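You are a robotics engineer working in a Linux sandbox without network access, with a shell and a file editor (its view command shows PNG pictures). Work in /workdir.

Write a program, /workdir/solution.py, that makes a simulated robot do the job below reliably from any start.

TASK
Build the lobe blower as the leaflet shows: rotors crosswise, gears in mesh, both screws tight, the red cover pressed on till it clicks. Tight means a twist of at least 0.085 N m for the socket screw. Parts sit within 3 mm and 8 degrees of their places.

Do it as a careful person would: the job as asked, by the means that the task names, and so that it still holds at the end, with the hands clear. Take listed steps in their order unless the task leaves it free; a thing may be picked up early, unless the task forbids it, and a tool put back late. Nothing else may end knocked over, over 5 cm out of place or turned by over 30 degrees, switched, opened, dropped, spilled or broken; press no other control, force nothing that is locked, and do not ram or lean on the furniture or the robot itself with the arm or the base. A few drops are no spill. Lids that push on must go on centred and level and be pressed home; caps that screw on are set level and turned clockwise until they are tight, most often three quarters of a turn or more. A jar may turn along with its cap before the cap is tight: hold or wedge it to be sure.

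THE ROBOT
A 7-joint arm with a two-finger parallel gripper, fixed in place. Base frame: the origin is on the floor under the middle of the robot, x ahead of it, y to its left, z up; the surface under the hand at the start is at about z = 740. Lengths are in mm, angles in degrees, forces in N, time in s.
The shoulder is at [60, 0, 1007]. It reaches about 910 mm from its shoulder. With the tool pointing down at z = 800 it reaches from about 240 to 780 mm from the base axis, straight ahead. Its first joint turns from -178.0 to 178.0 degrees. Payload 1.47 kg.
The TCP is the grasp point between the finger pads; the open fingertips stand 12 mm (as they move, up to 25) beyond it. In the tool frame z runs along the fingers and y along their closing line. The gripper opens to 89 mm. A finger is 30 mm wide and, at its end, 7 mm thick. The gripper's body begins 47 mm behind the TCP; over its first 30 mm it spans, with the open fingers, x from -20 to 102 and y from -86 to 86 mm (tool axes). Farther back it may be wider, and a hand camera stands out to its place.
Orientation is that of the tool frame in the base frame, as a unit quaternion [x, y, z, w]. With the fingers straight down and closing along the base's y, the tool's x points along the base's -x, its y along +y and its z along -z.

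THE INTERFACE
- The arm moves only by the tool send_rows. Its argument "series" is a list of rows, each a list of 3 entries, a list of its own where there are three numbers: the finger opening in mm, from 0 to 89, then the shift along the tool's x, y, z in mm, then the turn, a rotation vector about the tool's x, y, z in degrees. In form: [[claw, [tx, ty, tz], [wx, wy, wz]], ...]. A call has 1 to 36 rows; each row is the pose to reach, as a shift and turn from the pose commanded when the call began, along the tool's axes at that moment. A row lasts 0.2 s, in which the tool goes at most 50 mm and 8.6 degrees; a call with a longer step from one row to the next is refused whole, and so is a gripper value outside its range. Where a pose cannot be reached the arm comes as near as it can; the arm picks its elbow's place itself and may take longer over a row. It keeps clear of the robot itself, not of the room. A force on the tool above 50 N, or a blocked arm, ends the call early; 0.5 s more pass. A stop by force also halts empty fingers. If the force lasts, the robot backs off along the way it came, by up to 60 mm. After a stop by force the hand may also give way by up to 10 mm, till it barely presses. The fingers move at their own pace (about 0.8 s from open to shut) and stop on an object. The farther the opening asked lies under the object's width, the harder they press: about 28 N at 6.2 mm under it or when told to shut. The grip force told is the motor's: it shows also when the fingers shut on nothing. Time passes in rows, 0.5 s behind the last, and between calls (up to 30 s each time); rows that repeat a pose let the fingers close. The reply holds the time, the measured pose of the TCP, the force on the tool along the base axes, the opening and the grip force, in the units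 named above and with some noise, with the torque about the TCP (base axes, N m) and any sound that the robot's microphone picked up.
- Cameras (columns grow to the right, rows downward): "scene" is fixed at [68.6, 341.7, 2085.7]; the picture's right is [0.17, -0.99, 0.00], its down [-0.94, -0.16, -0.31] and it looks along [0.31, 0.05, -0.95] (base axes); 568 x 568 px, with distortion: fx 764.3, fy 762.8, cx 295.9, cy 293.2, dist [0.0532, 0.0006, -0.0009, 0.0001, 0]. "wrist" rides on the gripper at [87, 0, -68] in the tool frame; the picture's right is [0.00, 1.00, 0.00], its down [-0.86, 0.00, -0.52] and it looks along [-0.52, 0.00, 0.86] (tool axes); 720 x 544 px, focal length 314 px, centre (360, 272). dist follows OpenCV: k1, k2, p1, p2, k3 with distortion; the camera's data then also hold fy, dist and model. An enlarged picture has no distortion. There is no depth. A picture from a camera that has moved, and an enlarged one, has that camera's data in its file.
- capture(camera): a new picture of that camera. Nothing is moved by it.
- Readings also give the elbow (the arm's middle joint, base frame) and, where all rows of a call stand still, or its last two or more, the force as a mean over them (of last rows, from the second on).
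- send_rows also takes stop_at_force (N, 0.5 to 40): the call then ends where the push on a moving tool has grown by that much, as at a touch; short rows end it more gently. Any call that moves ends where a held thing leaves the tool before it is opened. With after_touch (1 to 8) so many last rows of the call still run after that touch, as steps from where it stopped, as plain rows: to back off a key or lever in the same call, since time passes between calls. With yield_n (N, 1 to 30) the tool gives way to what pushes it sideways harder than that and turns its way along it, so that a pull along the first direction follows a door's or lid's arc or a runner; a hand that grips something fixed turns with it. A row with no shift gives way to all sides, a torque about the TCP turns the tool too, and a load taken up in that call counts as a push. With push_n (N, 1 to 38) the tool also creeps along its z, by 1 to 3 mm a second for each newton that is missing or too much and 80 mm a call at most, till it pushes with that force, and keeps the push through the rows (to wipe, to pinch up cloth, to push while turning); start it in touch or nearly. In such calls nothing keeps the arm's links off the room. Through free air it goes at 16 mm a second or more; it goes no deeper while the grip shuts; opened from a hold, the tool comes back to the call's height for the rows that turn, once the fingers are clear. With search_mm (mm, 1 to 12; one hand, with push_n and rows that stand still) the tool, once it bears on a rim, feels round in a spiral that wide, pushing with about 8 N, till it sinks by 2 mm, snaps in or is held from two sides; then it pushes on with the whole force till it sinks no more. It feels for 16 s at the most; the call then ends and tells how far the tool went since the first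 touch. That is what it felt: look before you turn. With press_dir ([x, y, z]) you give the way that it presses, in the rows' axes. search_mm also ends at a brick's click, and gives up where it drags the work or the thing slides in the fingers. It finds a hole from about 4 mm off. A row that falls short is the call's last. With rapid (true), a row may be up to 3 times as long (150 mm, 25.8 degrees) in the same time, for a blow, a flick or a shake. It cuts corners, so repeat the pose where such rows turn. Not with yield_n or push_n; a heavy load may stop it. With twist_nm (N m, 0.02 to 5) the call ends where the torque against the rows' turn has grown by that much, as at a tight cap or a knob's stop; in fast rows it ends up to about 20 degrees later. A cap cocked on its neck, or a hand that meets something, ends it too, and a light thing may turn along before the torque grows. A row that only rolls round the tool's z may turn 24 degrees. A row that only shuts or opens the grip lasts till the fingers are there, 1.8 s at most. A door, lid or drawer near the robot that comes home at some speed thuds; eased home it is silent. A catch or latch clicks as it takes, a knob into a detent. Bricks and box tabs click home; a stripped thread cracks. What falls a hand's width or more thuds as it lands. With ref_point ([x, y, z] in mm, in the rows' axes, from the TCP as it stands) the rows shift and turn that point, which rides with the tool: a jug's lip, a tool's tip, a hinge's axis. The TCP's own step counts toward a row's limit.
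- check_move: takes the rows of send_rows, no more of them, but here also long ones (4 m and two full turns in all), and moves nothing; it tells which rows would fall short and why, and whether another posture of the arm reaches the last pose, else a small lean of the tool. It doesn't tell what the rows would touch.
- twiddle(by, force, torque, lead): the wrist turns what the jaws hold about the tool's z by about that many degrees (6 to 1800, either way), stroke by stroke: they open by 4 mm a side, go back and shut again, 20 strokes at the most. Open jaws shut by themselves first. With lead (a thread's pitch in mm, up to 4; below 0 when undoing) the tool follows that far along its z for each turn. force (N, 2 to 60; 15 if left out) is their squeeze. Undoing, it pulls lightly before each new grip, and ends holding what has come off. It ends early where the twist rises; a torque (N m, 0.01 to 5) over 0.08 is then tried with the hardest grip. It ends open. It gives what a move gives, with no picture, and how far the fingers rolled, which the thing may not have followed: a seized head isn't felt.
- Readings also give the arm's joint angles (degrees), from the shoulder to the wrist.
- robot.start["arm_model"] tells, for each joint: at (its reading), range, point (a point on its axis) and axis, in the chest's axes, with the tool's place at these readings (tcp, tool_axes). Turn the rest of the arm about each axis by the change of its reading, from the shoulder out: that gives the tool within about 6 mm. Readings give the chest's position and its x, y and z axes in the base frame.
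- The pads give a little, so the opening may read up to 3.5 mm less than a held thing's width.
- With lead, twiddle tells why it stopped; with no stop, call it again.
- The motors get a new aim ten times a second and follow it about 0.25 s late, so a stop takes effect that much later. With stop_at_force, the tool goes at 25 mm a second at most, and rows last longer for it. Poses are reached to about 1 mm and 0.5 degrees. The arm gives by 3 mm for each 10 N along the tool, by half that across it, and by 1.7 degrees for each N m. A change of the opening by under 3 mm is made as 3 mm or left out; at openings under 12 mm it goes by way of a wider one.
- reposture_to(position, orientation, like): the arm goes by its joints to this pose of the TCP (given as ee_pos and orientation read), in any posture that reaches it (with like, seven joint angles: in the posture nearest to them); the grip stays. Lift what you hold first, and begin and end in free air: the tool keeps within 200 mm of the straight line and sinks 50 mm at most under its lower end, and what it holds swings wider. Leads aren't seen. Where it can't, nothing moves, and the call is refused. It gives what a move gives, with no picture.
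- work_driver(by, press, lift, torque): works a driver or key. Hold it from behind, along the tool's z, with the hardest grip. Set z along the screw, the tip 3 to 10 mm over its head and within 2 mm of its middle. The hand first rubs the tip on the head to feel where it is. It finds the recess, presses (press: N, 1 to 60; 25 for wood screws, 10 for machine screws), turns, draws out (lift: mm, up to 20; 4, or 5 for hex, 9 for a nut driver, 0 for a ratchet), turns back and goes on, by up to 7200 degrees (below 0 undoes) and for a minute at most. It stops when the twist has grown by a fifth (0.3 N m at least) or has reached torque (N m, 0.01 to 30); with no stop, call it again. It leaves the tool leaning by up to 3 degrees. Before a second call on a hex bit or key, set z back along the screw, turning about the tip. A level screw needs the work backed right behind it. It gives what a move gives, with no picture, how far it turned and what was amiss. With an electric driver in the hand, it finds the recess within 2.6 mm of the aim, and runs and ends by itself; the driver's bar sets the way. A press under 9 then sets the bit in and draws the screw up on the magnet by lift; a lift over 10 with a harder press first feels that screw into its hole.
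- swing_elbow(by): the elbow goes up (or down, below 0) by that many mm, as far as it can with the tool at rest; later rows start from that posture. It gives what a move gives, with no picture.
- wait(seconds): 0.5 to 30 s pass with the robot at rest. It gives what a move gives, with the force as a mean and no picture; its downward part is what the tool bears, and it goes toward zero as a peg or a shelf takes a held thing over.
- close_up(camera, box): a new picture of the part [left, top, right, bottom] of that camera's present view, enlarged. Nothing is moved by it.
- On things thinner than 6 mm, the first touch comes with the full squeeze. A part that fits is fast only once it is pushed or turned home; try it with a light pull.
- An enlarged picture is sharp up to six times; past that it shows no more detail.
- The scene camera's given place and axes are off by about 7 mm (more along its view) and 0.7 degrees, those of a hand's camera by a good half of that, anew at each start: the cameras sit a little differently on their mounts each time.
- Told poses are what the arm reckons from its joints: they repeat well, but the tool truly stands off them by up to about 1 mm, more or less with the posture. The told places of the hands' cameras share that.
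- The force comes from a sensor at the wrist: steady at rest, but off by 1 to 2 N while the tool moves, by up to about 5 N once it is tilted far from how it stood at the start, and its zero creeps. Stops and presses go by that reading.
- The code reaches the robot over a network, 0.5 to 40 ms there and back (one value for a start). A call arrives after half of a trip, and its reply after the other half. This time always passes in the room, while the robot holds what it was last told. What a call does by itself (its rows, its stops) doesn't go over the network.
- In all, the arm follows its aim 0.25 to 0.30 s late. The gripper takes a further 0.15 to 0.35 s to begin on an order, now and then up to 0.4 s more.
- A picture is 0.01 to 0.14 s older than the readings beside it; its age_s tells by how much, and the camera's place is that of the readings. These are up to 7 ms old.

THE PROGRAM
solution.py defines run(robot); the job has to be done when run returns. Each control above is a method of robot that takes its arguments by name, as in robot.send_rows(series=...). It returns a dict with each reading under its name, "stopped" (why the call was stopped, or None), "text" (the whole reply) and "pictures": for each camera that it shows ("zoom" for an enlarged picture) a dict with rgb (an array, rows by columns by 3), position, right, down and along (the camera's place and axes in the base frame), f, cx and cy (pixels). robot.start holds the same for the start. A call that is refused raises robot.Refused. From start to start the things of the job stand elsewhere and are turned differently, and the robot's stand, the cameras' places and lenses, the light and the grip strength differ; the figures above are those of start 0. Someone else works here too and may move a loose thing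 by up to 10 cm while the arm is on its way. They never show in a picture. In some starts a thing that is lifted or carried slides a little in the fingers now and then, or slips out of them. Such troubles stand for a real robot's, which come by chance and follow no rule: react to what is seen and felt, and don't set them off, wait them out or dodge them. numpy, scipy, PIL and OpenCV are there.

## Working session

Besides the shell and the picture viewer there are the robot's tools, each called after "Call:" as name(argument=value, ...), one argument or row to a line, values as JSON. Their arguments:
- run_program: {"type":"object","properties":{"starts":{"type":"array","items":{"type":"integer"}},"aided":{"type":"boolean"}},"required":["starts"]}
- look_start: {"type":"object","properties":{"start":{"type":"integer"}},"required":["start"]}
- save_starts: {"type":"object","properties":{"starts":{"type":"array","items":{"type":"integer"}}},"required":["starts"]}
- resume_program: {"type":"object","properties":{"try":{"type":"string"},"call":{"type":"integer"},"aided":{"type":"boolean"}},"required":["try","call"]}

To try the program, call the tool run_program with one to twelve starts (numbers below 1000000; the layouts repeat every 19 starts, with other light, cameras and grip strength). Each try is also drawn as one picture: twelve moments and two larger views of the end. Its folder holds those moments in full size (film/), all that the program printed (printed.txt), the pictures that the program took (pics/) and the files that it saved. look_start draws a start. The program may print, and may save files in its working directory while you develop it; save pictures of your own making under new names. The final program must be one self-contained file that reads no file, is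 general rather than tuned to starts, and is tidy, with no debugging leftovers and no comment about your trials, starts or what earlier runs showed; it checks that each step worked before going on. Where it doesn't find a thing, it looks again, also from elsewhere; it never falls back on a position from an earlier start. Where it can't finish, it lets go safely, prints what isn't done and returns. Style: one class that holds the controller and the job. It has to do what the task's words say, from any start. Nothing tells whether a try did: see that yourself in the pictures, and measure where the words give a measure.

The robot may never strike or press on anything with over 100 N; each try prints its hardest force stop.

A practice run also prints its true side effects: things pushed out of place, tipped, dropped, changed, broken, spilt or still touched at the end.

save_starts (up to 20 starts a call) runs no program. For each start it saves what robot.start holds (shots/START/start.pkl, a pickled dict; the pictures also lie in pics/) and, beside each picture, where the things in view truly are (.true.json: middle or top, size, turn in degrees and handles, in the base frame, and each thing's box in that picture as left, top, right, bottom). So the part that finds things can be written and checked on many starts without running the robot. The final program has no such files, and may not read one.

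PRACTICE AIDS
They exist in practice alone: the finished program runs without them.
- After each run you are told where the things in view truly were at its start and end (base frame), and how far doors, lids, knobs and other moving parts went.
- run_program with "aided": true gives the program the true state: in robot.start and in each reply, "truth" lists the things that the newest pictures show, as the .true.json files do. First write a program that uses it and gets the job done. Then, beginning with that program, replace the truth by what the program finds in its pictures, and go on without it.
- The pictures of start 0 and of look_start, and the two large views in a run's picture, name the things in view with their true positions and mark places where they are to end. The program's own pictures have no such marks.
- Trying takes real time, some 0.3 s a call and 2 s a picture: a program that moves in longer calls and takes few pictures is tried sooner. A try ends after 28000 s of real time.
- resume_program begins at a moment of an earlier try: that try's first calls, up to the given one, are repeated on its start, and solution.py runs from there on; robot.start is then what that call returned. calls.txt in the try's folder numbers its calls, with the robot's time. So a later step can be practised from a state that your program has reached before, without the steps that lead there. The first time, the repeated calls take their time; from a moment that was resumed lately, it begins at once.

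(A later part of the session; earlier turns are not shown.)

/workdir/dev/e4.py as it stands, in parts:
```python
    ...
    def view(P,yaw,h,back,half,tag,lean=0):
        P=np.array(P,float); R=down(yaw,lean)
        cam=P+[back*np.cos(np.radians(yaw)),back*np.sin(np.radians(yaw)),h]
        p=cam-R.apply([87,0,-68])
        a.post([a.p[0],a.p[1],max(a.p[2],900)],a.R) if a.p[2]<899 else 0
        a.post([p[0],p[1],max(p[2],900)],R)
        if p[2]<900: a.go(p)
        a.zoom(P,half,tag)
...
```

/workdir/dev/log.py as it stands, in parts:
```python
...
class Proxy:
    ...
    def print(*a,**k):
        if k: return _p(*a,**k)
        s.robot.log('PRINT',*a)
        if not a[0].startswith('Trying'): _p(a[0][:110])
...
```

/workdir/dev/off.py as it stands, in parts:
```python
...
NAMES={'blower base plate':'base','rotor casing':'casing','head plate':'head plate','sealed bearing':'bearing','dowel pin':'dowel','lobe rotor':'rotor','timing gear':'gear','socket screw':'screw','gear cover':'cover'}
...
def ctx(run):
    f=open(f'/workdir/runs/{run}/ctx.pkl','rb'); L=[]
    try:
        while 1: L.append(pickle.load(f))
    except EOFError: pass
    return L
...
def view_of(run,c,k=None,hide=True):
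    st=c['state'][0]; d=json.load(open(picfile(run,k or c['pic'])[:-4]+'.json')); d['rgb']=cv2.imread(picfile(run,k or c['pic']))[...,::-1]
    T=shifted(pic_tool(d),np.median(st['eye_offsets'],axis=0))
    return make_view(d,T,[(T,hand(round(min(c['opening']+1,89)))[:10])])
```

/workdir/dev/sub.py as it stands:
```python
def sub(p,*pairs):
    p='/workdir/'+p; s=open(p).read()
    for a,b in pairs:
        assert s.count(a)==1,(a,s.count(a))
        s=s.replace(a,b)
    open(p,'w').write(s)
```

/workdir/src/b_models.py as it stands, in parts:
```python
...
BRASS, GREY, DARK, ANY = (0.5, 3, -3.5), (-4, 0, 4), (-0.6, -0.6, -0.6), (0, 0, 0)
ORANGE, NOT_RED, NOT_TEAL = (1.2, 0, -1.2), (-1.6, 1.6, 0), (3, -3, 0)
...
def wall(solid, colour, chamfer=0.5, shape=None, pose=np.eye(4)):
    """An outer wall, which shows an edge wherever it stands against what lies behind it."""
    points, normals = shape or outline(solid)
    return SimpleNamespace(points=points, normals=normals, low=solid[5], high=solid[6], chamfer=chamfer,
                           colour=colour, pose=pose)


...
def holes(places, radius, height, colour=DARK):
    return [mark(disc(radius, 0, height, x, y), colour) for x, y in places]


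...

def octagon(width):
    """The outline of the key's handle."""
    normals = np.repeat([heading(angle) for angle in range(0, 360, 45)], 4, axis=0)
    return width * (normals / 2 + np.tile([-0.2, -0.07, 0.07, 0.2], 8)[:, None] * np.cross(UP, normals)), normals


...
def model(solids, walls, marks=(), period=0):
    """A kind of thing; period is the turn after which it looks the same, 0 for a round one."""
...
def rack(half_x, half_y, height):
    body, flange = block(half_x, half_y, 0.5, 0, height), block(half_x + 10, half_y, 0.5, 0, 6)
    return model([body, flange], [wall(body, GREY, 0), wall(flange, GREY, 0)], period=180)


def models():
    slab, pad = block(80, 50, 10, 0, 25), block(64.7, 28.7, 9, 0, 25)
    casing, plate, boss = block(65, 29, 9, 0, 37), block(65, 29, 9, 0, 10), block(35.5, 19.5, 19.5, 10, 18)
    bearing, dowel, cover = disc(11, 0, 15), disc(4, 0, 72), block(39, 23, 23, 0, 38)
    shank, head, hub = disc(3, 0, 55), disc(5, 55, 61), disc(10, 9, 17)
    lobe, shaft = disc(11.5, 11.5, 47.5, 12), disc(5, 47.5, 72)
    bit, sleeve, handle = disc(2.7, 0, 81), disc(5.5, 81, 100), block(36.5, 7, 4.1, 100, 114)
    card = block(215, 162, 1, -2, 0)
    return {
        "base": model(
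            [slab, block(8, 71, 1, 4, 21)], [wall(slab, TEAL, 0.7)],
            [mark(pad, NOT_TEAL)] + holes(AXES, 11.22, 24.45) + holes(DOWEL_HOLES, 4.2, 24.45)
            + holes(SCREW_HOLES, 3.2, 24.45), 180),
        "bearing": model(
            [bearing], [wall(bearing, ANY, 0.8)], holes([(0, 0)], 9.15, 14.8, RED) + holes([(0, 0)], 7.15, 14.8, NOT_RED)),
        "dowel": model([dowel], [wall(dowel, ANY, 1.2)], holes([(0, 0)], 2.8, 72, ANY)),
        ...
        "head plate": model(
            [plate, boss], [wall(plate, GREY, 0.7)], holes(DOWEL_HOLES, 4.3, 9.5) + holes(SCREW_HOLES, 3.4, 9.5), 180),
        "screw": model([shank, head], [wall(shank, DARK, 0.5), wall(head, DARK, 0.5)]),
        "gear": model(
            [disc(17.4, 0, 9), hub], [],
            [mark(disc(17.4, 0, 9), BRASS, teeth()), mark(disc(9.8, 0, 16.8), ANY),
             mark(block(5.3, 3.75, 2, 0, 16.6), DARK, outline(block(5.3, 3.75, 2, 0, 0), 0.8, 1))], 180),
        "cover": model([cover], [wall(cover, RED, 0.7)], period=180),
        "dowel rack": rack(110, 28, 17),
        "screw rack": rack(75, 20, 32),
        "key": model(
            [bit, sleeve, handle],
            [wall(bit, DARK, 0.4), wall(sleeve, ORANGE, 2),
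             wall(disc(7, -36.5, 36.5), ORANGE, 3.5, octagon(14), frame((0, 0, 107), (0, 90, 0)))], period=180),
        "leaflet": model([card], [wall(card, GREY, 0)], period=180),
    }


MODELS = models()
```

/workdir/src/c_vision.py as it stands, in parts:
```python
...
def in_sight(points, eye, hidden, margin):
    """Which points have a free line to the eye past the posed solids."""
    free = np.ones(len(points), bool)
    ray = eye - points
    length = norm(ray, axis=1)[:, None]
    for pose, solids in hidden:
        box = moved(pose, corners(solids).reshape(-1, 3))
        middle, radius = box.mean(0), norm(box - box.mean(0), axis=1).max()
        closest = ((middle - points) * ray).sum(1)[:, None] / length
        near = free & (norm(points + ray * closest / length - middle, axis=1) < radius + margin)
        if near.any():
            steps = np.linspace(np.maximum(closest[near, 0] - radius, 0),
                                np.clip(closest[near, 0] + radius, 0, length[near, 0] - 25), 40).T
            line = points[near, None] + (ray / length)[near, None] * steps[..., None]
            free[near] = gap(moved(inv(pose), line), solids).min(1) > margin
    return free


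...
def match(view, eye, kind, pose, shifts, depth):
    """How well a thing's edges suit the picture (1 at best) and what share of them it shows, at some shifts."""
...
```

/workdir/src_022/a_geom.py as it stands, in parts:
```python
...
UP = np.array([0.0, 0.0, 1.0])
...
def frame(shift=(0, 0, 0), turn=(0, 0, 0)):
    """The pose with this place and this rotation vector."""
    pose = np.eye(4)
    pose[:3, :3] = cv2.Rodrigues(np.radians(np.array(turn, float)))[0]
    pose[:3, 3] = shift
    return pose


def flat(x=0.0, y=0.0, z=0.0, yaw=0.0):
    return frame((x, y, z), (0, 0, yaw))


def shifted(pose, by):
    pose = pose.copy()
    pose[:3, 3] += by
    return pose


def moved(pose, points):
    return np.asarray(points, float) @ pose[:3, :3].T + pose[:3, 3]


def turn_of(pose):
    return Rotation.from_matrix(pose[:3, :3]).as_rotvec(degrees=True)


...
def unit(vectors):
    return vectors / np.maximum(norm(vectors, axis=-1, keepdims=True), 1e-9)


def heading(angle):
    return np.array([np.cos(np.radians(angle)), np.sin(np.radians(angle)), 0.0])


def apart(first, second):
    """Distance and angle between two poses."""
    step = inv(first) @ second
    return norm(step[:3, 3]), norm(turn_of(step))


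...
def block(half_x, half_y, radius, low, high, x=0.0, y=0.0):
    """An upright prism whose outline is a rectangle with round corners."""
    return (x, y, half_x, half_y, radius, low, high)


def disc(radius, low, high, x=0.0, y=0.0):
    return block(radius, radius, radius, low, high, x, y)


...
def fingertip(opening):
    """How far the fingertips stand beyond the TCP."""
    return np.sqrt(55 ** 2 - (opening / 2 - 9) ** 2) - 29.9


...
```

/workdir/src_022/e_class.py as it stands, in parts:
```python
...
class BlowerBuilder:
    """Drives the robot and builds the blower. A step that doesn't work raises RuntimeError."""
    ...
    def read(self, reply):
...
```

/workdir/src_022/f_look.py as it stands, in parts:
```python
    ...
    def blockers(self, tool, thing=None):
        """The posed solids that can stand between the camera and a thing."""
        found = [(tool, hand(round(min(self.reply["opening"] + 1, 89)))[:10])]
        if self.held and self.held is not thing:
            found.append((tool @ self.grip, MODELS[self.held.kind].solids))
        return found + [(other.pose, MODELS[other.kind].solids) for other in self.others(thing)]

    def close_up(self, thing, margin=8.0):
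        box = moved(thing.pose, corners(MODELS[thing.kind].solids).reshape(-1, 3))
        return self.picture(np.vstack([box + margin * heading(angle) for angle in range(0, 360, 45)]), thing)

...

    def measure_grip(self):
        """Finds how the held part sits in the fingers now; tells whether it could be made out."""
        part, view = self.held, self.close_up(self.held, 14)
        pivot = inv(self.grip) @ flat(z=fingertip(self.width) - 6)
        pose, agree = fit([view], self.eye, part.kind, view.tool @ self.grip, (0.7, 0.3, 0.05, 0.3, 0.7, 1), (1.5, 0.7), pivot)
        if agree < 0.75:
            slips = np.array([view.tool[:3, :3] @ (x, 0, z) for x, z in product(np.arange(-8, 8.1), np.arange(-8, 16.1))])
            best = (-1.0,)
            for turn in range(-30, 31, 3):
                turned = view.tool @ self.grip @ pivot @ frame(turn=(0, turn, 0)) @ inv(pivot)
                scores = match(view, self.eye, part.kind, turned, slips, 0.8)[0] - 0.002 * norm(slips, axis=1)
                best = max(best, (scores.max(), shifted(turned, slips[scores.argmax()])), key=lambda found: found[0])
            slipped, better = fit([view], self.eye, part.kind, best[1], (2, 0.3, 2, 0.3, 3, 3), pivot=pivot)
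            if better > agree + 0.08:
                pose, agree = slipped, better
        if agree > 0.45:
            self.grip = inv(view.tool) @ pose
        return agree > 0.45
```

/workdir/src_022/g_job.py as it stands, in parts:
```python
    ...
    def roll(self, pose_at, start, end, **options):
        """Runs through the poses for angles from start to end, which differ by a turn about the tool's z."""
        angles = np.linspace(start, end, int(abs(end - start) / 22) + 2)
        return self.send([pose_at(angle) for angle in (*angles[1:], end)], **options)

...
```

```bash
cd /workdir; python3 - <<'E'
exec(open('dev/sub.py').read())
sub('src/b_models.py',
('''def octagon(width):
    """The outline of the key's handle."""
    normals = np.repeat([heading(angle) for angle in range(0, 360, 45)], 4, axis=0)
    return width * (normals / 2 + np.tile([-0.2, -0.07, 0.07, 0.2], 8)[:, None] * np.cross(UP, normals)), normals
''','''def octagon():
    """The outline of the key's handle."""
    half = np.array([(9, -2.8, 0), (9, 2.8, 0), (5, 7, 0), (-5, 7, 0)])
    starts = np.vstack([half, -half])
    sides = np.roll(starts, -1, 0) - starts
    points = starts[:, None] + np.array([0.02, 0.35, 0.65, 0.98])[:, None] * sides[:, None]
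    return points.reshape(-1, 3), np.repeat(unit(np.cross(sides, UP)), 4, 0)
'''),
('''    bit, sleeve, handle = disc(2.7, 0, 81), disc(5.5, 81, 100), block(36.5, 7, 4.1, 100, 114)
''','''    bit, sleeve = disc(2.7, 0, 80), disc(5.1, 80, 95)
'''),
('''            [bit, sleeve, handle],
            [wall(bit, DARK, 0.4), wall(sleeve, ORANGE, 2),
             wall(disc(7, -36.5, 36.5), ORANGE, 3.5, octagon(14), frame((0, 0, 107), (0, 90, 0)))], period=180),
''','''            [bit, sleeve, block(35, 6.5, 4, 98, 109), block(32, 3.5, 1, 94.5, 112.5)],
            [wall(bit, DARK, 0.4), wall(sleeve, ORANGE, 0.7),
             wall(disc(7, -36, 36), ORANGE, 4.2, octagon(), frame((0, 0, 103.5), (0, 90, 0)))], period=180),
'''),
('''        "dowel rack": rack(110, 28, 17),
''','''        "dowel hole": model([disc(4.5, -1, 0)], [], holes([(0, 0)], 4.5, 0)),
        "screw hole": model([disc(3.3, -1, 0)], [], holes([(0, 0)], 3.3, 0)),
        "dowel rack": rack(110, 28, 17),
'''))
sub('src/c_vision.py',("np.maximum(closest[near, 0] - radius, 0),","np.maximum(closest[near, 0] - radius, 2),"))
sub('src/f_look.py',
('''        pivot = inv(self.grip) @ flat(z=fingertip(self.width) - 6)
        pose, agree = fit([view], self.eye, part.kind, view.tool @ self.grip, (0.7, 0.3, 0.05, 0.3, 0.7, 1), (1.5, 0.7), pivot)
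        if agree < 0.75:
''','''        start, pivot = view.tool @ self.grip, inv(self.grip) @ flat(z=fingertip(self.width) - 6)
        pose, agree = fit([view], self.eye, part.kind, start, (0.7, 0.3, 0.05, 0.3, 0.7, 1), (1.5, 0.7), pivot)
        for slide in (3.4, 6.8):
            slid, better = fit([view], self.eye, part.kind, shifted(start, -slide * UP), (0.4, 0.3, 0.6, 0.3, 0.7, 1),
                               (1.5, 0.7), pivot)
            if better > agree + 0.06:
                pose, agree = slid, better
        if agree < 0.5:
'''),
('''                turned = view.tool @ self.grip @ pivot @ frame(turn=(0, turn, 0)) @ inv(pivot)
                scores = match(view, self.eye, part.kind, turned, slips, 0.8)[0] - 0.002 * norm(slips, axis=1)
''','''                turned = start @ pivot @ frame(turn=(0, turn, 0)) @ inv(pivot)
                scores = match(view, self.eye, part.kind, turned, slips, 0.8)[0] - 0.002 * (norm(slips, axis=1) + abs(turn))
'''))
E
cat > dev/g1.py <<'E'
import os; os.environ['OMP_NUM_THREADS']='1'
exec(open('dev/off.py').read())
exec(compile(''.join(open(f).read() for f in sorted(glob.glob('src/[e-g]_*.py'))),'cls','exec'))
_fit=fit; AG=[]
def fit(*a,**k):
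    r=_fit(*a,**k); AG.append(round(float(r[1]),2)); return r
for run in sys.argv[1:]:
    n=0
    for c in ctx(run):
        if c['name']!='measure_grip' or c['call']>1300: continue
        b=BlowerBuilder.__new__(BlowerBuilder); b.__dict__.update(c['state'][0]); b.reply={'opening':c['opening']}
        v=view_of(run,c); v.hidden=b.blockers(v.tool,b.held); b.close_up=lambda *a:v; k=b.held.kind; g0=b.grip; AG.clear()
        b.measure_grip(); L=[x for x in c['truth'] if NAMES.get(x['name'])==k]
        def err(g):
            p=v.tool@g; m=moved(p,(0,0,MODELS[k].height/2)); return (min((np.array(x['centre'])-m for x in L),key=norm)-[0,0,740-b.table]).round(1) if L else 0*m
        e0,e1,e2=err(g0),err(c['grip']),err(b.grip); n+=1
        if abs(e0[2])>2 or abs(e2[2])>1.7 or norm(e2[:2])>1.3 or k=='key' or len(AG)>3: print(run[4:],k,c['pic'],AG,'before',e0,'old',e1,'new',e2,'d',(b.grip-g0)[:3,3].round(1),turn_of(b.grip@inv(g0)).round(1))
    print(run,n)
E
python3 dev/g1.py 022_start7 022_start14 022_start4 > /tmp/a.txt & python3 dev/g1.py 022_start2 022_start13 022_start0 022_start8 > /tmp/b.txt; wait; cat /tmp/a.txt /tmp/b.txt | sed 's/  */ /g' | cut -c1-190
```

```text
start7 key 77 [0.77, 0.56, 0.47] before [0. 0. 0.] old [0. 0. 0.] new [0. 0. 0.] d [-2.4 -0.2 -0. ] [ 0. -1. 0.2]
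start7 key 79 [0.7, 0.67, 0.54] before [0. 0. 0.] old [0. 0. 0.] new [0. 0. 0.] d [-0.1 0. -0. ] [-0. 0.2 0.1]
start7 key 81 [0.68, 0.69, 0.6] before [0. 0. 0.] old [0. 0. 0.] new [0. 0. 0.] d [-0.1 0.5 -0. ] [-0.3 0.3 0.1]
start7 key 82 [0.74, 0.87, 0.73] before [0. 0. 0.] old [0. 0. 0.] new [0. 0. 0.] d [ 0.5 -0.2 1.7] [0.1 0.2 0.1]
start7 gear 93 [0.72, 0.82, 0.6] before [-0.2 -0.2 0.4] old [-0.1 -0.3 0.4] new [0.6 0.7 1.8] d [-1.3 -0.1 1.4] [-0. -0.7 0.1]
022_start7 31
start14 dowel 35 [0.71, 0.79, 0.53] before [-1.1 -0.2 1.2] old [-1.3 -0.3 1.3] new [-1.6 0.2 3.8] d [-0.7 0.1 2.1] [-0. 0.8 -0.3]
start14 dowel 36 [0.84, 0.81, 0.49] before [-1.3 0.7 1.5] old [-1.7 1.2 1.5] new [-1.7 1.2 1.5] d [-0.7 0. 1.5] [-0. -2.4 -0. ]
start14 key 85 [0.68, 0.41, 0.35] before [0. 0. 0.] old [0. 0. 0.] new [0. 0. 0.] d [-2. 2.1 -0.1] [-1.1 -0.8 0. ]
start14 key 87 [0.69, 0.71, 0.53] before [0. 0. 0.] old [0. 0. 0.] new [0. 0. 0.] d [-0.1 -0.1 0. ] [ 0.1 0.3 -0.3]
start14 key 89 [0.66, 0.68, 0.5] before [0. 0. 0.] old [0. 0. 0.] new [0. 0. 0.] d [-0.1 -0.7 0. ] [ 0.5 0.3 -0.3]
start14 key 90 [0.7, 0.71, 0.45] before [0. 0. 0.] old [0. 0. 0.] new [0. 0. 0.] d [ 0. -0. -0.] [ 0.1 0.3 -0.1]
start14 key 91 [0.66, 0.65, 0.39] before [0. 0. 0.] old [0. 0. 0.] new [0. 0. 0.] d [-0.3 -1.3 -0. ] [0.7 0.2 0. ]
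start14 key 92 [0.67, 0.65, 0.41] before [0. 0. 0.] old [0. 0. 0.] new [0. 0. 0.] d [-0.2 -0. -0. ] [ 0. 0.2 -0. ]
start14 key 93 [0.66, 0.76, 0.63] before [0. 0. 0.] old [0. 0. 0.] new [0. 0. 0.] d [1. 0. 2.1] [0. 0.2 0. ]
022_start14 37
start4 rotor 47 [0.37, 0.38, 0.29, 0.51] before [ 0.5 -3.2 5.3] old [ 1.5 -13.7 -4.6] new [ 0.6 -1.7 -3.4] d [-0.8 0.4 -8.8] [ 0.1 -2.9 -2. ]
start4 rotor 48 [0.62, 0.56, 0.49] before [ 1.5 -13.8 -4.6] old [ 1.5 -13.7 -4.6] new [ 1.5 -13.7 -4.6] d [ 0.1 -0. 0. ] [-0.1 0. 0.2]
start4 key 90 [0.58, 0.36, 0.32] before [ 0. -0. 0.] old [ 0. -0. 0.] new [ 0. -0. 0.] d [-2.5 -0.3 -0. ] [ 0.4 -1.1 0.4]
start4 key 92 [0.78, 0.62, 0.49] before [ 0. -0. 0.] old [ 0. -0. 0.] new [ 0. -0. 0.] d [-0.1 0. 0. ] [-0. 0.7 -0.2]
start4 key 94 [0.76, 0.74, 0.61] before [ 0. -0. 0.] old [ 0. -0. 0.] new [ 0. -0. 0.] d [-0.1 0.2 -0. ] [-0.1 0.3 0.1]
start4 key 95 [0.67, 0.62, 0.49] before [0. 0. 0.] old [0. 0. 0.] new [0. 0. 0.] d [0.5 0.7 0. ] [-0.5 0.6 0.1]
022_start4 42
start2 rotor 45 [0.57, 0.63, 0.59] before [-0.2 1.7 6.1] old [-0.2 1.2 1.1] new [-0. -0.9 6.1] d [ 4.5 -0.8 -0.1] [0.6 2.5 0.7]
start2 rotor 46 [0.84, 0.7, 0.63] before [-0.1 1.2 1.1] old [-0.1 1.4 1.1] new [-0.1 1.4 1.1] d [ 0.2 0.1 -0.1] [-0.1 0.4 -0.1]
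start2 screw 70 [0.76, 0.72, 0.49] before [ 3. -0.1 4.2] old [ 3.3 -0. 4.2] new [ 3.3 -0.1 4.2] d [-0.1 0. 0. ] [-0.1 0.5 0. ]
022_start2 24
start13 bearing 25 [0.9, 0.86, 0.18] before [ 0.1 -1.5 0.2] old [ 0.1 -1.5 0.2] new [ 0.1 -1.5 0.2] d [ 0. -0. 0.] [ 0. 0.1 -0. ]
start13 dowel 35 [0.97, 0.7, 0.67] before [ 1. -0.5 0.4] old [ 1.3 -0.4 0.4] new [ 1.3 -0.4 0.4] d [-0.4 -0.2 -0. ] [-0. -0.3 0. ]
start13 rotor 45 [0.9, 0.68, 0.62] before [ 0.6 -0.8 0. ] old [ 1.2 -1. -0. ] new [ 1.1 -1. -0. ] d [-0.6 -0.3 -0. ] [ 0.1 -0. 0.1]
start13 rotor 47 [0.88, 0.68, 0.58] before [ 1.3 -0.8 0.1] old [ 1.2 -0.8 0.1] new [ 1.2 -0.8 0.1] d [ 0.2 -0.1 0. ] [0.1 0.2 0.3]
start13 rotor 50 [0.86, 0.71, 0.7] before [ 1.2 0.3 -0.1] old [ 1.5 0. -0.1] new [ 1.5 0. -0.1] d [-0.2 -0.4 0. ] [ 0. -0.3 0. ]
start13 rotor 52 [0.84, 0.69, 0.68] before [ 1.1 -1.3 0.6] old [ 1.1 -1.3 0.6] new [ 1.1 -1.3 0.6] d [0. 0. 0.] [-0. 0.1 0.1]
start13 rotor 54 [0.4, 0.42, 0.4, 0.41] before [ 2.5 -0.1 5. ] old [ 2.5 -0.1 5. ] new [ 2.5 -0.1 5. ] d [0. 0. 0.] [0. 0. 0.]
start13 rotor 56 [0.35, 0.39, 0.39, 0.38] before [ 2.9 -0.6 6.1] old [13.6 4.4 -2.4] new [ 2.9 -0.6 6.1] d [0. 0. 0.] [0. 0. 0.]
start13 rotor 57 [0.48, 0.43, 0.38, 0.62] before [12.6 4.4 -2.2] old [13.8 6. -0.9] new [17.2 7.5 4.1] d [-20.8 2.3 -2.2] [ 0.1 -22.3 -4. ]
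start13 rotor 88 [0.5, 0.31, 0.32] before [0.8 0.4 1.9] old [1.6 0.7 1.5] new [1.6 0.7 1.5] d [-0.9 -0.6 -0.1] [ 0.1 -0.2 0.2]
start13 rotor 89 [0.63, 0.3, 0.33] before [1.5 0.6 1.4] old [1.5 0.6 1.2] new [1.5 0.6 1.2] d [ 0.1 -0. 0.3] [0. 0.7 0. ]
start13 rotor 93 [0.91, 0.73, 0.71] before [ 1.1 -0.9 0.3] old [ 1. -1. 0.3] new [ 1. -1. 0.3] d [-0. 0. 0.] [-0.2 -0.1 -0.2]
start13 screw 103 [0.74, 0.85, 0.8] before [ 0.2 -0.7 0.1] old [0.7 0.1 1.6] new [0.8 0.2 3.4] d [-1.9 -0.1 3.1] [-0.4 -0.8 -0.3]
start13 screw 106 [0.91, 0.73, 0.72] before [ 0.8 -0.8 -0.1] old [ 0.6 -1.2 -0.2] new [ 0.6 -1.2 -0.2] d [-0.1 -0.7 -0.1] [ 0.3 -0.3 0.9]
start13 screw 108 [0.85, 0.77, 0.78] before [ 0.8 -1.1 -0.6] old [ 0.8 -1.1 -0.6] new [ 0.8 -1.1 -0.6] d [ 0. 0. -0.] [-0. -0. -0.1]
start13 key 111 [0.8, 0.51, 0.5] before [0. 0. 0.] old [0. 0. 0.] new [0. 0. 0.] d [-0. -0.4 -1.2] [ 0. -1.2 0.1]
start13 key 113 [0.64, 0.57, 0.53] before [0. 0. 0.] old [0. 0. 0.] new [0. 0. 0.] d [ 2.3 -0.2 0.4] [-0. 0.5 0.2]
start13 key 115 [0.71, 0.66, 0.49] before [0. 0. 0.] old [0. 0. 0.] new [0. 0. 0.] d [ 1.2 -0.2 0. ] [0. 0. 0.1]
start13 key 116 [0.68, 0.57, 0.52] before [0. 0. 0.] old [0. 0. 0.] new [0. 0. 0.] d [ 0.6 0.2 -0.3] [-0. -0.4 -0. ]
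start13 key 117 [0.68, 0.56, 0.49] before [0. 0. 0.] old [0. 0. 0.] new [0. 0. 0.] d [ 2.1 -0.3 0.3] [0. 0.4 0.2]
start13 key 118 [0.7, 0.6, 0.55] before [0. 0. 0.] old [0. 0. 0.] new [0. 0. 0.] d [ 2.4 -0.3 0.4] [0. 0.5 0.2]
022_start13 33
start0 rotor 58 [0.55, 0.5, 0.42] before [-0.7 0.8 8. ] old [-1.2 0.5 8. ] new [-1.2 0.5 8. ] d [ 0.9 0.3 -0. ] [-0.2 0.4 -1. ]
start0 rotor 60 [0.56, 0.51, 0.41] before [-0.8 -0.2 9.2] old [-1. 0.2 9.2] new [-1. 0.2 9.2] d [ 0.1 0.6 -0. ] [-0.3 0.3 0.6]
start0 rotor 62 [0.62, 0.65, 0.53] before [-0.8 0.4 8.7] old [-1.5 0.4 8.7] new [-1.5 0.4 8.7] d [ 1. 0.6 -0. ] [-0.2 0.7 3. ]
start0 rotor 64 [0.61, 0.54, 0.53] before [-2.2 0.3 9.3] old [-2.1 0.3 9.2] new [-2.1 0.3 9.2] d [ 0.3 0.1 -0. ] [-0.2 0.4 3.6]
start0 rotor 66 [0.54, 0.49, 0.38] before [-2.1 -0.7 8.9] old [-1.5 -0.4 8.9] new [-1.5 -0.3 8.9] d [-1.2 -0.2 0. ] [ 0.1 -0.7 2.4]
022_start0 21
start8 rotor 60 [0.59, 0.42, 0.41] before [ 4. -3.3 4.3] old [ 0.5 -1.1 0.3] new [ 5.3 -4.2 4.3] d [-2.5 -0.4 -0. ] [ 0.4 -1.2 -0.2]
start8 key 83 [0.84, 0.72, 0.55] before [0. 0. 0.] old [0. 0. 0.] new [0. 0. 0.] d [-1.4 0.1 -1.3] [ 0.1 -1.6 -0.3]
start8 key 85 [0.68, 0.72, 0.6] before [0. 0. 0.] old [0. 0. 0.] new [0. 0. 0.] d [ 0.6 -0.3 -0.1] [ 0. -0.2 0.2]
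022_start8 26
```

```bash
cd /workdir; python3 - <<'E'
s=open('src/f_look.py').read(); i=s.index('    def measure_grip(self):')
s=s[:i]+'''    def measure_grip(self):
        """Finds how the held part sits in the fingers now; tells whether it could be made out.

        One picture hardly tells a shift along the line of sight, so the part is taken either to have kept
        its height in the fingers or to have slid straight up or down in them."""
        kind, view = self.held.kind, self.close_up(self.held, 14)
        start, pads = view.tool @ self.grip, view.tool @ flat(z=fingertip(self.width) - 6)
        pivot = inv(start) @ pads @ frame(turn=(0, np.degrees(np.arctan2(pads[2, 0], pads[2, 2])), 0))
        pose, agree = fit([view], self.eye, kind, start, (0.7, 0.3, 0.05, 0.3, 0.7, 1), (1.5, 0.7), pivot)
        aside = abs((inv(start @ pivot) @ pose @ pivot)[0, 3])
        slides = np.arange(-10, 10.1, 0.5)[:, None] * UP
        for turns in ((0,), range(-30, 31, 2)):
            best = (-1.0,)
            for turn in turns:
                turned = start @ pivot @ frame(turn=(0, turn, 0)) @ inv(pivot)
                scores = match(view, self.eye, kind, turned, slides, 0.8)[0] - 0.003 * (abs(slides[:, 2]) + abs(turn))
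                best = max(best, (scores.max(), shifted(turned, slides[scores.argmax()])), key=lambda found: found[0])
            slid, better = fit([view], self.eye, kind, best[1], (0.05, 0.3, 2, 0.3, 0.7 + len(turns) / 15, 1), (1.5, 0.7), pivot)
            if better > agree + (-0.06 if aside > 1.3 and len(turns) == 1 else 0.12):
                pose, agree = slid, better
            if agree > 0.65:
                break
        if agree > 0.45:
            self.grip = inv(view.tool) @ pose
        return agree > 0.45
'''
open('src/f_look.py','w').write(s)
E
cat > dev/g2.py <<'E'
import os; os.environ['OMP_NUM_THREADS']='1'
exec(open('dev/off.py').read())
exec(compile(''.join(open(f).read() for f in sorted(glob.glob('src/[e-g]_*.py'))),'cls','exec'))
_fit=fit; AG=[]
def fit(*a,**k):
    r=_fit(*a,**k); AG.append(round(float(r[1]),2)); return r
for run in sys.argv[1:]:
    n=0;bad=0
    for c in ctx(run):
        if c['name']!='measure_grip' or c['call']>1000: continue
        b=BlowerBuilder.__new__(BlowerBuilder); b.__dict__.update(c['state'][0]); b.reply={'opening':c['opening']}
        v=view_of(run,c); v.hidden=b.blockers(v.tool,b.held); b.close_up=lambda *a:v; k=b.held.kind; g0=b.grip; AG.clear()
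        b.measure_grip(); g1=b.grip; L=[x for x in c['truth'] if NAMES.get(x['name'])==k]
        def err(g):
            p=v.tool@g; m=moved(p,(0,0,MODELS[k].height/2)); return (min((np.array(x['centre'])-m for x in L),key=norm)-[0,0,740-b.table]).round(1) if L else 0*m
        e0,e2=err(g0),err(g1); n+=1; lean=np.degrees(np.arcsin(-v.tool[2,0]))
        if abs(e0[2])>2 or abs(e2[2])>1.7 or norm(e2[:2])>1.6 or abs((v.tool@(g1-g0))[2,3])>1: print(run[4:],k,c['pic'],'lean %.0f'%lean,AG,'before',e0,'new',e2,'d',(v.tool@(g1-g0))[:3,3].round(1),turn_of(g1@inv(g0)).round(1))
        b.grip=inv(v.tool)@shifted(v.tool@g1,3.3*UP); AG.clear(); b.measure_grip(); d=(v.tool@(b.grip-g1))[:3,3]
        if norm(d[:2])>.8 or abs(d[2])>1.5: bad+=1; print('   SIM',k,c['pic'],'lean %.0f'%lean,AG,d.round(1))
    print(run,n,bad)
E
python3 dev/g2.py 022_start7 022_start14 022_start4 > /tmp/a.txt & python3 dev/g2.py 022_start2 022_start13 022_start0 022_start8 > /tmp/b.txt; wait; cat /tmp/a.txt /tmp/b.txt | sed 's/  */ /g' | cut -c1-160
```

```text
 SIM dowel 36 lean -0 [0.86, 0.88] [0.5 2. 3.3]
 SIM dowel 38 lean -0 [0.82, 0.93] [1.6 1.4 3.4]
 SIM head plate 62 lean 7 [0.49, 0.61, 0.61] [-0.1 0.3 3.1]
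start7 key 77 lean -1 [0.77, 0.91] before [0. 0. 0.] new [0. 0. 0.] d [-1.4 -1.1 1.6] [ 0.1 -1. 0.1]
start7 key 79 lean -2 [0.7, 0.82] before [0. 0. 0.] new [0. 0. 0.] d [0. 0.6 1.7] [ 0. 0.3 -0. ]
start7 key 81 lean -1 [0.68, 0.81] before [0. 0. 0.] new [0. 0. 0.] d [0.5 0.6 1.9] [-0.2 0.3 -0.1]
start7 key 82 lean -1 [0.74, 0.87] before [0. 0. 0.] new [0. 0. 0.] d [ 0.4 0.4 -1.8] [0.1 0.3 0.1]
022_start7 31 3
 SIM dowel 27 lean 0 [0.88, 0.99] [-0.1 2.1 3.4]
start14 dowel 36 lean -2 [0.84, 0.81] before [-1.3 0.7 1.5] new [-1.7 1.2 1.5] d [ 0.4 -0.5 -1.5] [-0. -2.4 -0. ]
 SIM dowel 42 lean -0 [0.86, 0.84] [-0.1 2. 3.3]
 SIM dowel 49 lean -0 [0.93, 0.98] [1.8 1. 3.3]
 SIM rotor 57 lean 0 [0.81, 0.92] [0.3 2.3 3.3]
 SIM rotor 64 lean 0 [0.82, 0.91] [2. 0.6 3.3]
 SIM head plate 68 lean 0 [0.55, 0.64, 0.64] [-0.4 -0.9 3.3]
 SIM screw 75 lean 0 [0.76, 0.82] [1.8 0.5 3.3]
 SIM key 85 lean -1 [0.8, 0.77] [0.6 0.5 1.7]
 SIM key 87 lean -1 [0.75, 0.7] [0.3 0.8 2. ]
 SIM key 89 lean -1 [0.74, 0.69] [0.2 0.8 2. ]
 SIM key 90 lean -1 [0.78, 0.72] [0.4 0.7 1.9]
 SIM key 91 lean -1 [0.82, 0.72] [1. 1. 3.3]
start14 key 92 lean -1 [0.67, 0.79] before [0. 0. 0.] new [0. 0. 0.] d [0.6 0.6 2.3] [0. 0.4 0. ]
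022_start14 31 12
start4 rotor 47 lean -0 [0.37, 0.56, 0.53] before [ 0.5 -3.2 5.3] new [ 0.7 -2.9 -0.3] d [-0.2 -0.9 5.6] [-0.1 0.7 -2. ]
 SIM rotor 47 lean -0 [0.51, 0.57, 0.55] [-0.1 -0.6 3.3]
start4 rotor 48 lean -0 [0.62, 0.65, 0.66] before [ 1.5 -13.8 -4.6] new [ 1.5 -13.7 -4.6] d [ 0. -0.1 -0. ] [-0.1 0. 0.2]
 SIM rotor 48 lean -0 [0.62, 0.62, 0.62] [ 0.3 -1. 2.9]
start4 rotor 59 lean 1 [0.73, 0.71] before [ 0.9 -0.1 1.3] new [ 0.7 -0.7 -1.9] d [0.3 0.9 3.9] [ 0. -0.9 -0.3]
 SIM rotor 59 lean 1 [0.6, 0.7, 0.78] [-0.2 0.8 3.6]
 SIM rotor 60 lean 1 [0.64, 0.55, 0.71] [0.5 0.3 2.9]
 SIM screw 79 lean 0 [0.66, 0.75] [ 0.4 -1.8 3.3]
 SIM screw 81 lean -1 [0.59, 0.66, 0.66] [1.7 0.6 3.3]
 SIM screw 86 lean -1 [0.68, 0.78] [1.8 0.1 3.3]
start4 key 92 lean -2 [0.78, 0.93] before [ 0. -0. 0.] new [ 0. -0. 0.] d [0.7 0.7 2.6] [ 0. 0.6 -0.2]
start4 key 95 lean -1 [0.67, 0.79] before [0. 0. 0.] new [0. 0. 0.] d [ 1.3 -0.3 2.2] [-0.5 0.6 0.3]
022_start4 34 7
start2 rotor 45 lean 0 [0.56, 0.49, 0.61] before [-0.2 1.7 6.1] new [-0. -0.9 6. ] d [-0.6 4.6 0.1] [0.6 2.5 0.7]
 SIM rotor 45 lean 0 [0.58, 0.61, 0.61] [0.5 2.5 3.4]
start2 screw 70 lean 0 [0.76, 0.82] before [ 3. -0.1 4.2] new [ 3.3 -0.1 4.2] d [-0. -0.1 -0. ] [-0.1 0.5 0. ]
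022_start2 24 1
 SIM dowel 35 lean -0 [0.87, 0.97] [0.9 1.7 3.3]
start13 rotor 52 lean -0 [0.84, 0.84] before [ 1.1 -1.3 0.6] new [ 1.1 -1.3 0.6] d [ 0. -0. -0.] [-0. 0.1 0.1]
start13 rotor 54 lean -0 [0.4, 0.42, 0.5] before [ 2.5 -0.1 5. ] new [ 2.5 -0.1 5. ] d [0. 0. 0.] [0. 0. 0.]
 SIM rotor 54 lean -0 [0.39, 0.4, 0.39] [0. 0. 3.3]
start13 rotor 56 lean 0 [0.35, 0.39, 0.41] before [ 2.9 -0.6 6.1] new [ 2.9 -0.6 6.1] d [0. 0. 0.] [0. 0. 0.]
 SIM rotor 56 lean 0 [0.36, 0.39, 0.42] [-0. 0. 3.3]
start13 rotor 57 lean 0 [0.48, 0.47, 0.64] before [12.6 4.4 -2.2] new [15.1 6.2 2.3] d [-15.7 -9.1 3.9] [ 0.2 -21.9 -3.5]
 SIM rotor 57 lean 0 [0.59, 0.61, 0.53] [ 0.9 -0.3 2.9]
start13 rotor 89 lean 31 [0.66, 0.75] before [1.5 0.6 1.4] new [1.7 0.8 1.2] d [-0.3 -0.2 -0.5] [0.2 0.9 0.1]
 SIM key 111 lean -28 [0.67, 0.78] [1.8 1.6 3.2]
 SIM key 113 lean -23 [0.7, 0.68] [-0.2 -2. 3.4]
022_start13 29 6
 SIM dowel 35 lean -0 [0.72, 0.73] [1. 1.7 3.3]
 SIM dowel 37 lean 0 [0.74, 0.83] [1.4 1.4 3.3]
start0 rotor 58 lean 0 [0.55, 0.74] before [-0.7 0.8 8. ] new [-1.6 -0.1 0.3] d [3.1 3. 7.8] [ 0.1 3.8 -0.9]
 SIM rotor 58 lean 0 [0.7, 0.68] [0.2 0. 3.3]
start0 rotor 60 lean 0 [0.56, 0.61, 0.58] before [-0.8 -0.2 9.2] new [-1. 0.2 9.2] d [ 0.5 -0.4 0. ] [-0.3 0.3 0.6]
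 SIM rotor 60 lean 0 [0.6, 0.61, 0.75] [2.2 2.5 8.2]
start0 rotor 62 lean 1 [0.62, 0.68, 0.49] before [-0.8 0.4 8.7] new [-1.5 0.4 8.6] d [1.2 0.3 0. ] [-0.1 0.7 3. ]
 SIM rotor 62 lean 1 [0.68, 0.66] [-1. -0.6 3.3]
start0 rotor 64 lean 2 [0.62, 0.69, 0.69] before [-2.2 0.3 9.3] new [-2.1 0.3 9.2] d [0.3 0.1 0. ] [-0.1 0.4 3.7]
 SIM rotor 64 lean 2 [0.61, 0.7, 0.7] [-0.7 -0.3 3.3]
start0 rotor 66 lean 2 [0.54, 0.55, 0.66] before [-2.1 -0.7 8.9] new [-1.1 0.5 -1.3] d [-3.4 -4.2 10.3] [-0.1 -4.8 1.3]
022_start0 21 6
 SIM rotor 58 lean -1 [0.74, 0.81] [ 1.5 -1. 3.3]
start8 rotor 60 lean -0 [0.59, 0.59, 0.72] before [ 4. -3.3 4.3] new [-0.9 -0.2 -1.3] d [ 16.7 -10.5 7.8] [ 0.3 17.9 1.3]
 SIM rotor 60 lean -0 [0.62, 0.74, 0.68] [ 1.1 -1. 3.5]
 SIM rotor 61 lean -0 [0.7, 0.75] [ 1.5 -1.2 3.6]
 SIM rotor 65 lean -1 [0.76, 0.85] [ 1.7 -1.1 3.3]
 SIM key 83 lean -21 [0.71, 0.82] [2.5 2.6 3.1]
 SIM key 85 lean -16 [0.62, 0.67, 0.74] [ -0.6 -10.4 2.3]
022_start8 26 6
```

```bash
cd /workdir; python3 - <<'E'
exec(open('dev/sub.py').read())
s=open('src/f_look.py').read(); i=s.index('        aside = abs((inv(start @ pivot)')
s=s[:i]+'''        merit = agree - 0.06 * max(abs((moved(pose, point) - moved(start, point)) @ (start @ pivot)[:3, 0])
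                                   for point in (pivot[:3, 3], np.zeros(3)))
        slides = np.arange(-10, 10.1, 0.5)[:, None] * UP
        for turns, doubt in (((0,), 0.05), (range(-30, 31, 2), 0.15)):
            best = (-1.0,)
            for turn in turns:
                turned = start @ pivot @ frame(turn=(0, turn, 0)) @ inv(pivot)
                scores = match(view, self.eye, kind, turned, slides, 0.8)[0] - 0.003 * (abs(slides[:, 2]) + abs(turn))
                best = max(best, (scores.max(), shifted(turned, slides[scores.argmax()])), key=lambda found: found[0])
            slid, better = fit([view], self.eye, kind, best[1], (0.05, 0.3, 2, 0.3, 0.1 + len(turns) / 15, 1), (1.5, 0.7), pivot)
            if better - doubt > merit and apart(start, slid)[0] > 2:
                pose, agree, merit = slid, better, better - doubt
            if agree > 0.65:
                break
        if agree > 0.45:
            self.grip = inv(view.tool) @ pose
        return agree > 0.45
'''
open('src/f_look.py','w').write(s)
sub('src/b_models.py',("disc(2.7, 0, 80), disc(5.1, 80, 95)","disc(2.7, 0, 82), disc(5.1, 82, 97)"),
("block(35, 6.5, 4, 98, 109), block(32, 3.5, 1, 94.5, 112.5)","block(35, 6.5, 4, 100, 111), block(32, 3.5, 1, 96.5, 114.5)"),("(0, 0, 103.5)","(0, 0, 105.5)"))
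E
python3 dev/g2.py 022_start7 022_start14 022_start4 > /tmp/a.txt & python3 dev/g2.py 022_start2 022_start13 022_start0 022_start8 > /tmp/b.txt; wait; cat /tmp/a.txt /tmp/b.txt | sed 's/  */ /g' | grep -v "rotor \(4[578]\|5[4-8]\|6[0-6]\)" | cut -c1-160
```

```text
start7 key 82 lean -1 [0.69, 0.88] before [0. 0. 0.] new [0. 0. 0.] d [-0.3 0. -3.9] [ 0.1 -0.1 0.1]
022_start7 31 0
start14 dowel 36 lean -2 [0.84, 0.67] before [-1.3 0.7 1.5] new [-1.7 1.2 1.5] d [ 0.4 -0.5 -1.5] [-0. -2.4 -0. ]
022_start14 31 0
 SIM rotor 59 lean 1 [0.59, 0.56, 0.68] [0.4 0.3 2.8]
022_start4 34 2
start2 screw 70 lean 0 [0.76, 0.76] before [ 3. -0.1 4.2] new [ 3.3 -0.1 4.2] d [-0. -0.1 -0. ] [-0.1 0.5 0. ]
022_start2 24 1
start13 rotor 52 lean -0 [0.84, 0.84] before [ 1.1 -1.3 0.6] new [ 1.1 -1.3 0.6] d [ 0. -0. -0.] [-0. 0.1 0.1]
start13 rotor 88 lean 31 [0.49, 0.74, 0.81] before [0.8 0.4 1.9] new [1.7 1. 2. ] d [-1. -0.6 0.4] [ 0.3 -0.7 -0.1]
start13 rotor 89 lean 31 [0.66, 0.64] before [1.5 0.6 1.4] new [1.7 0.8 1.2] d [-0.3 -0.2 -0.5] [0.2 0.9 0.1]
 SIM key 113 lean -23 [0.69, 0.62] [-0.1 -0.9 3.4]
022_start13 29 4
022_start0 21 3
 SIM key 85 lean -16 [0.83, 0.81] [0.2 2.9 3.1]
022_start8 26 1
```

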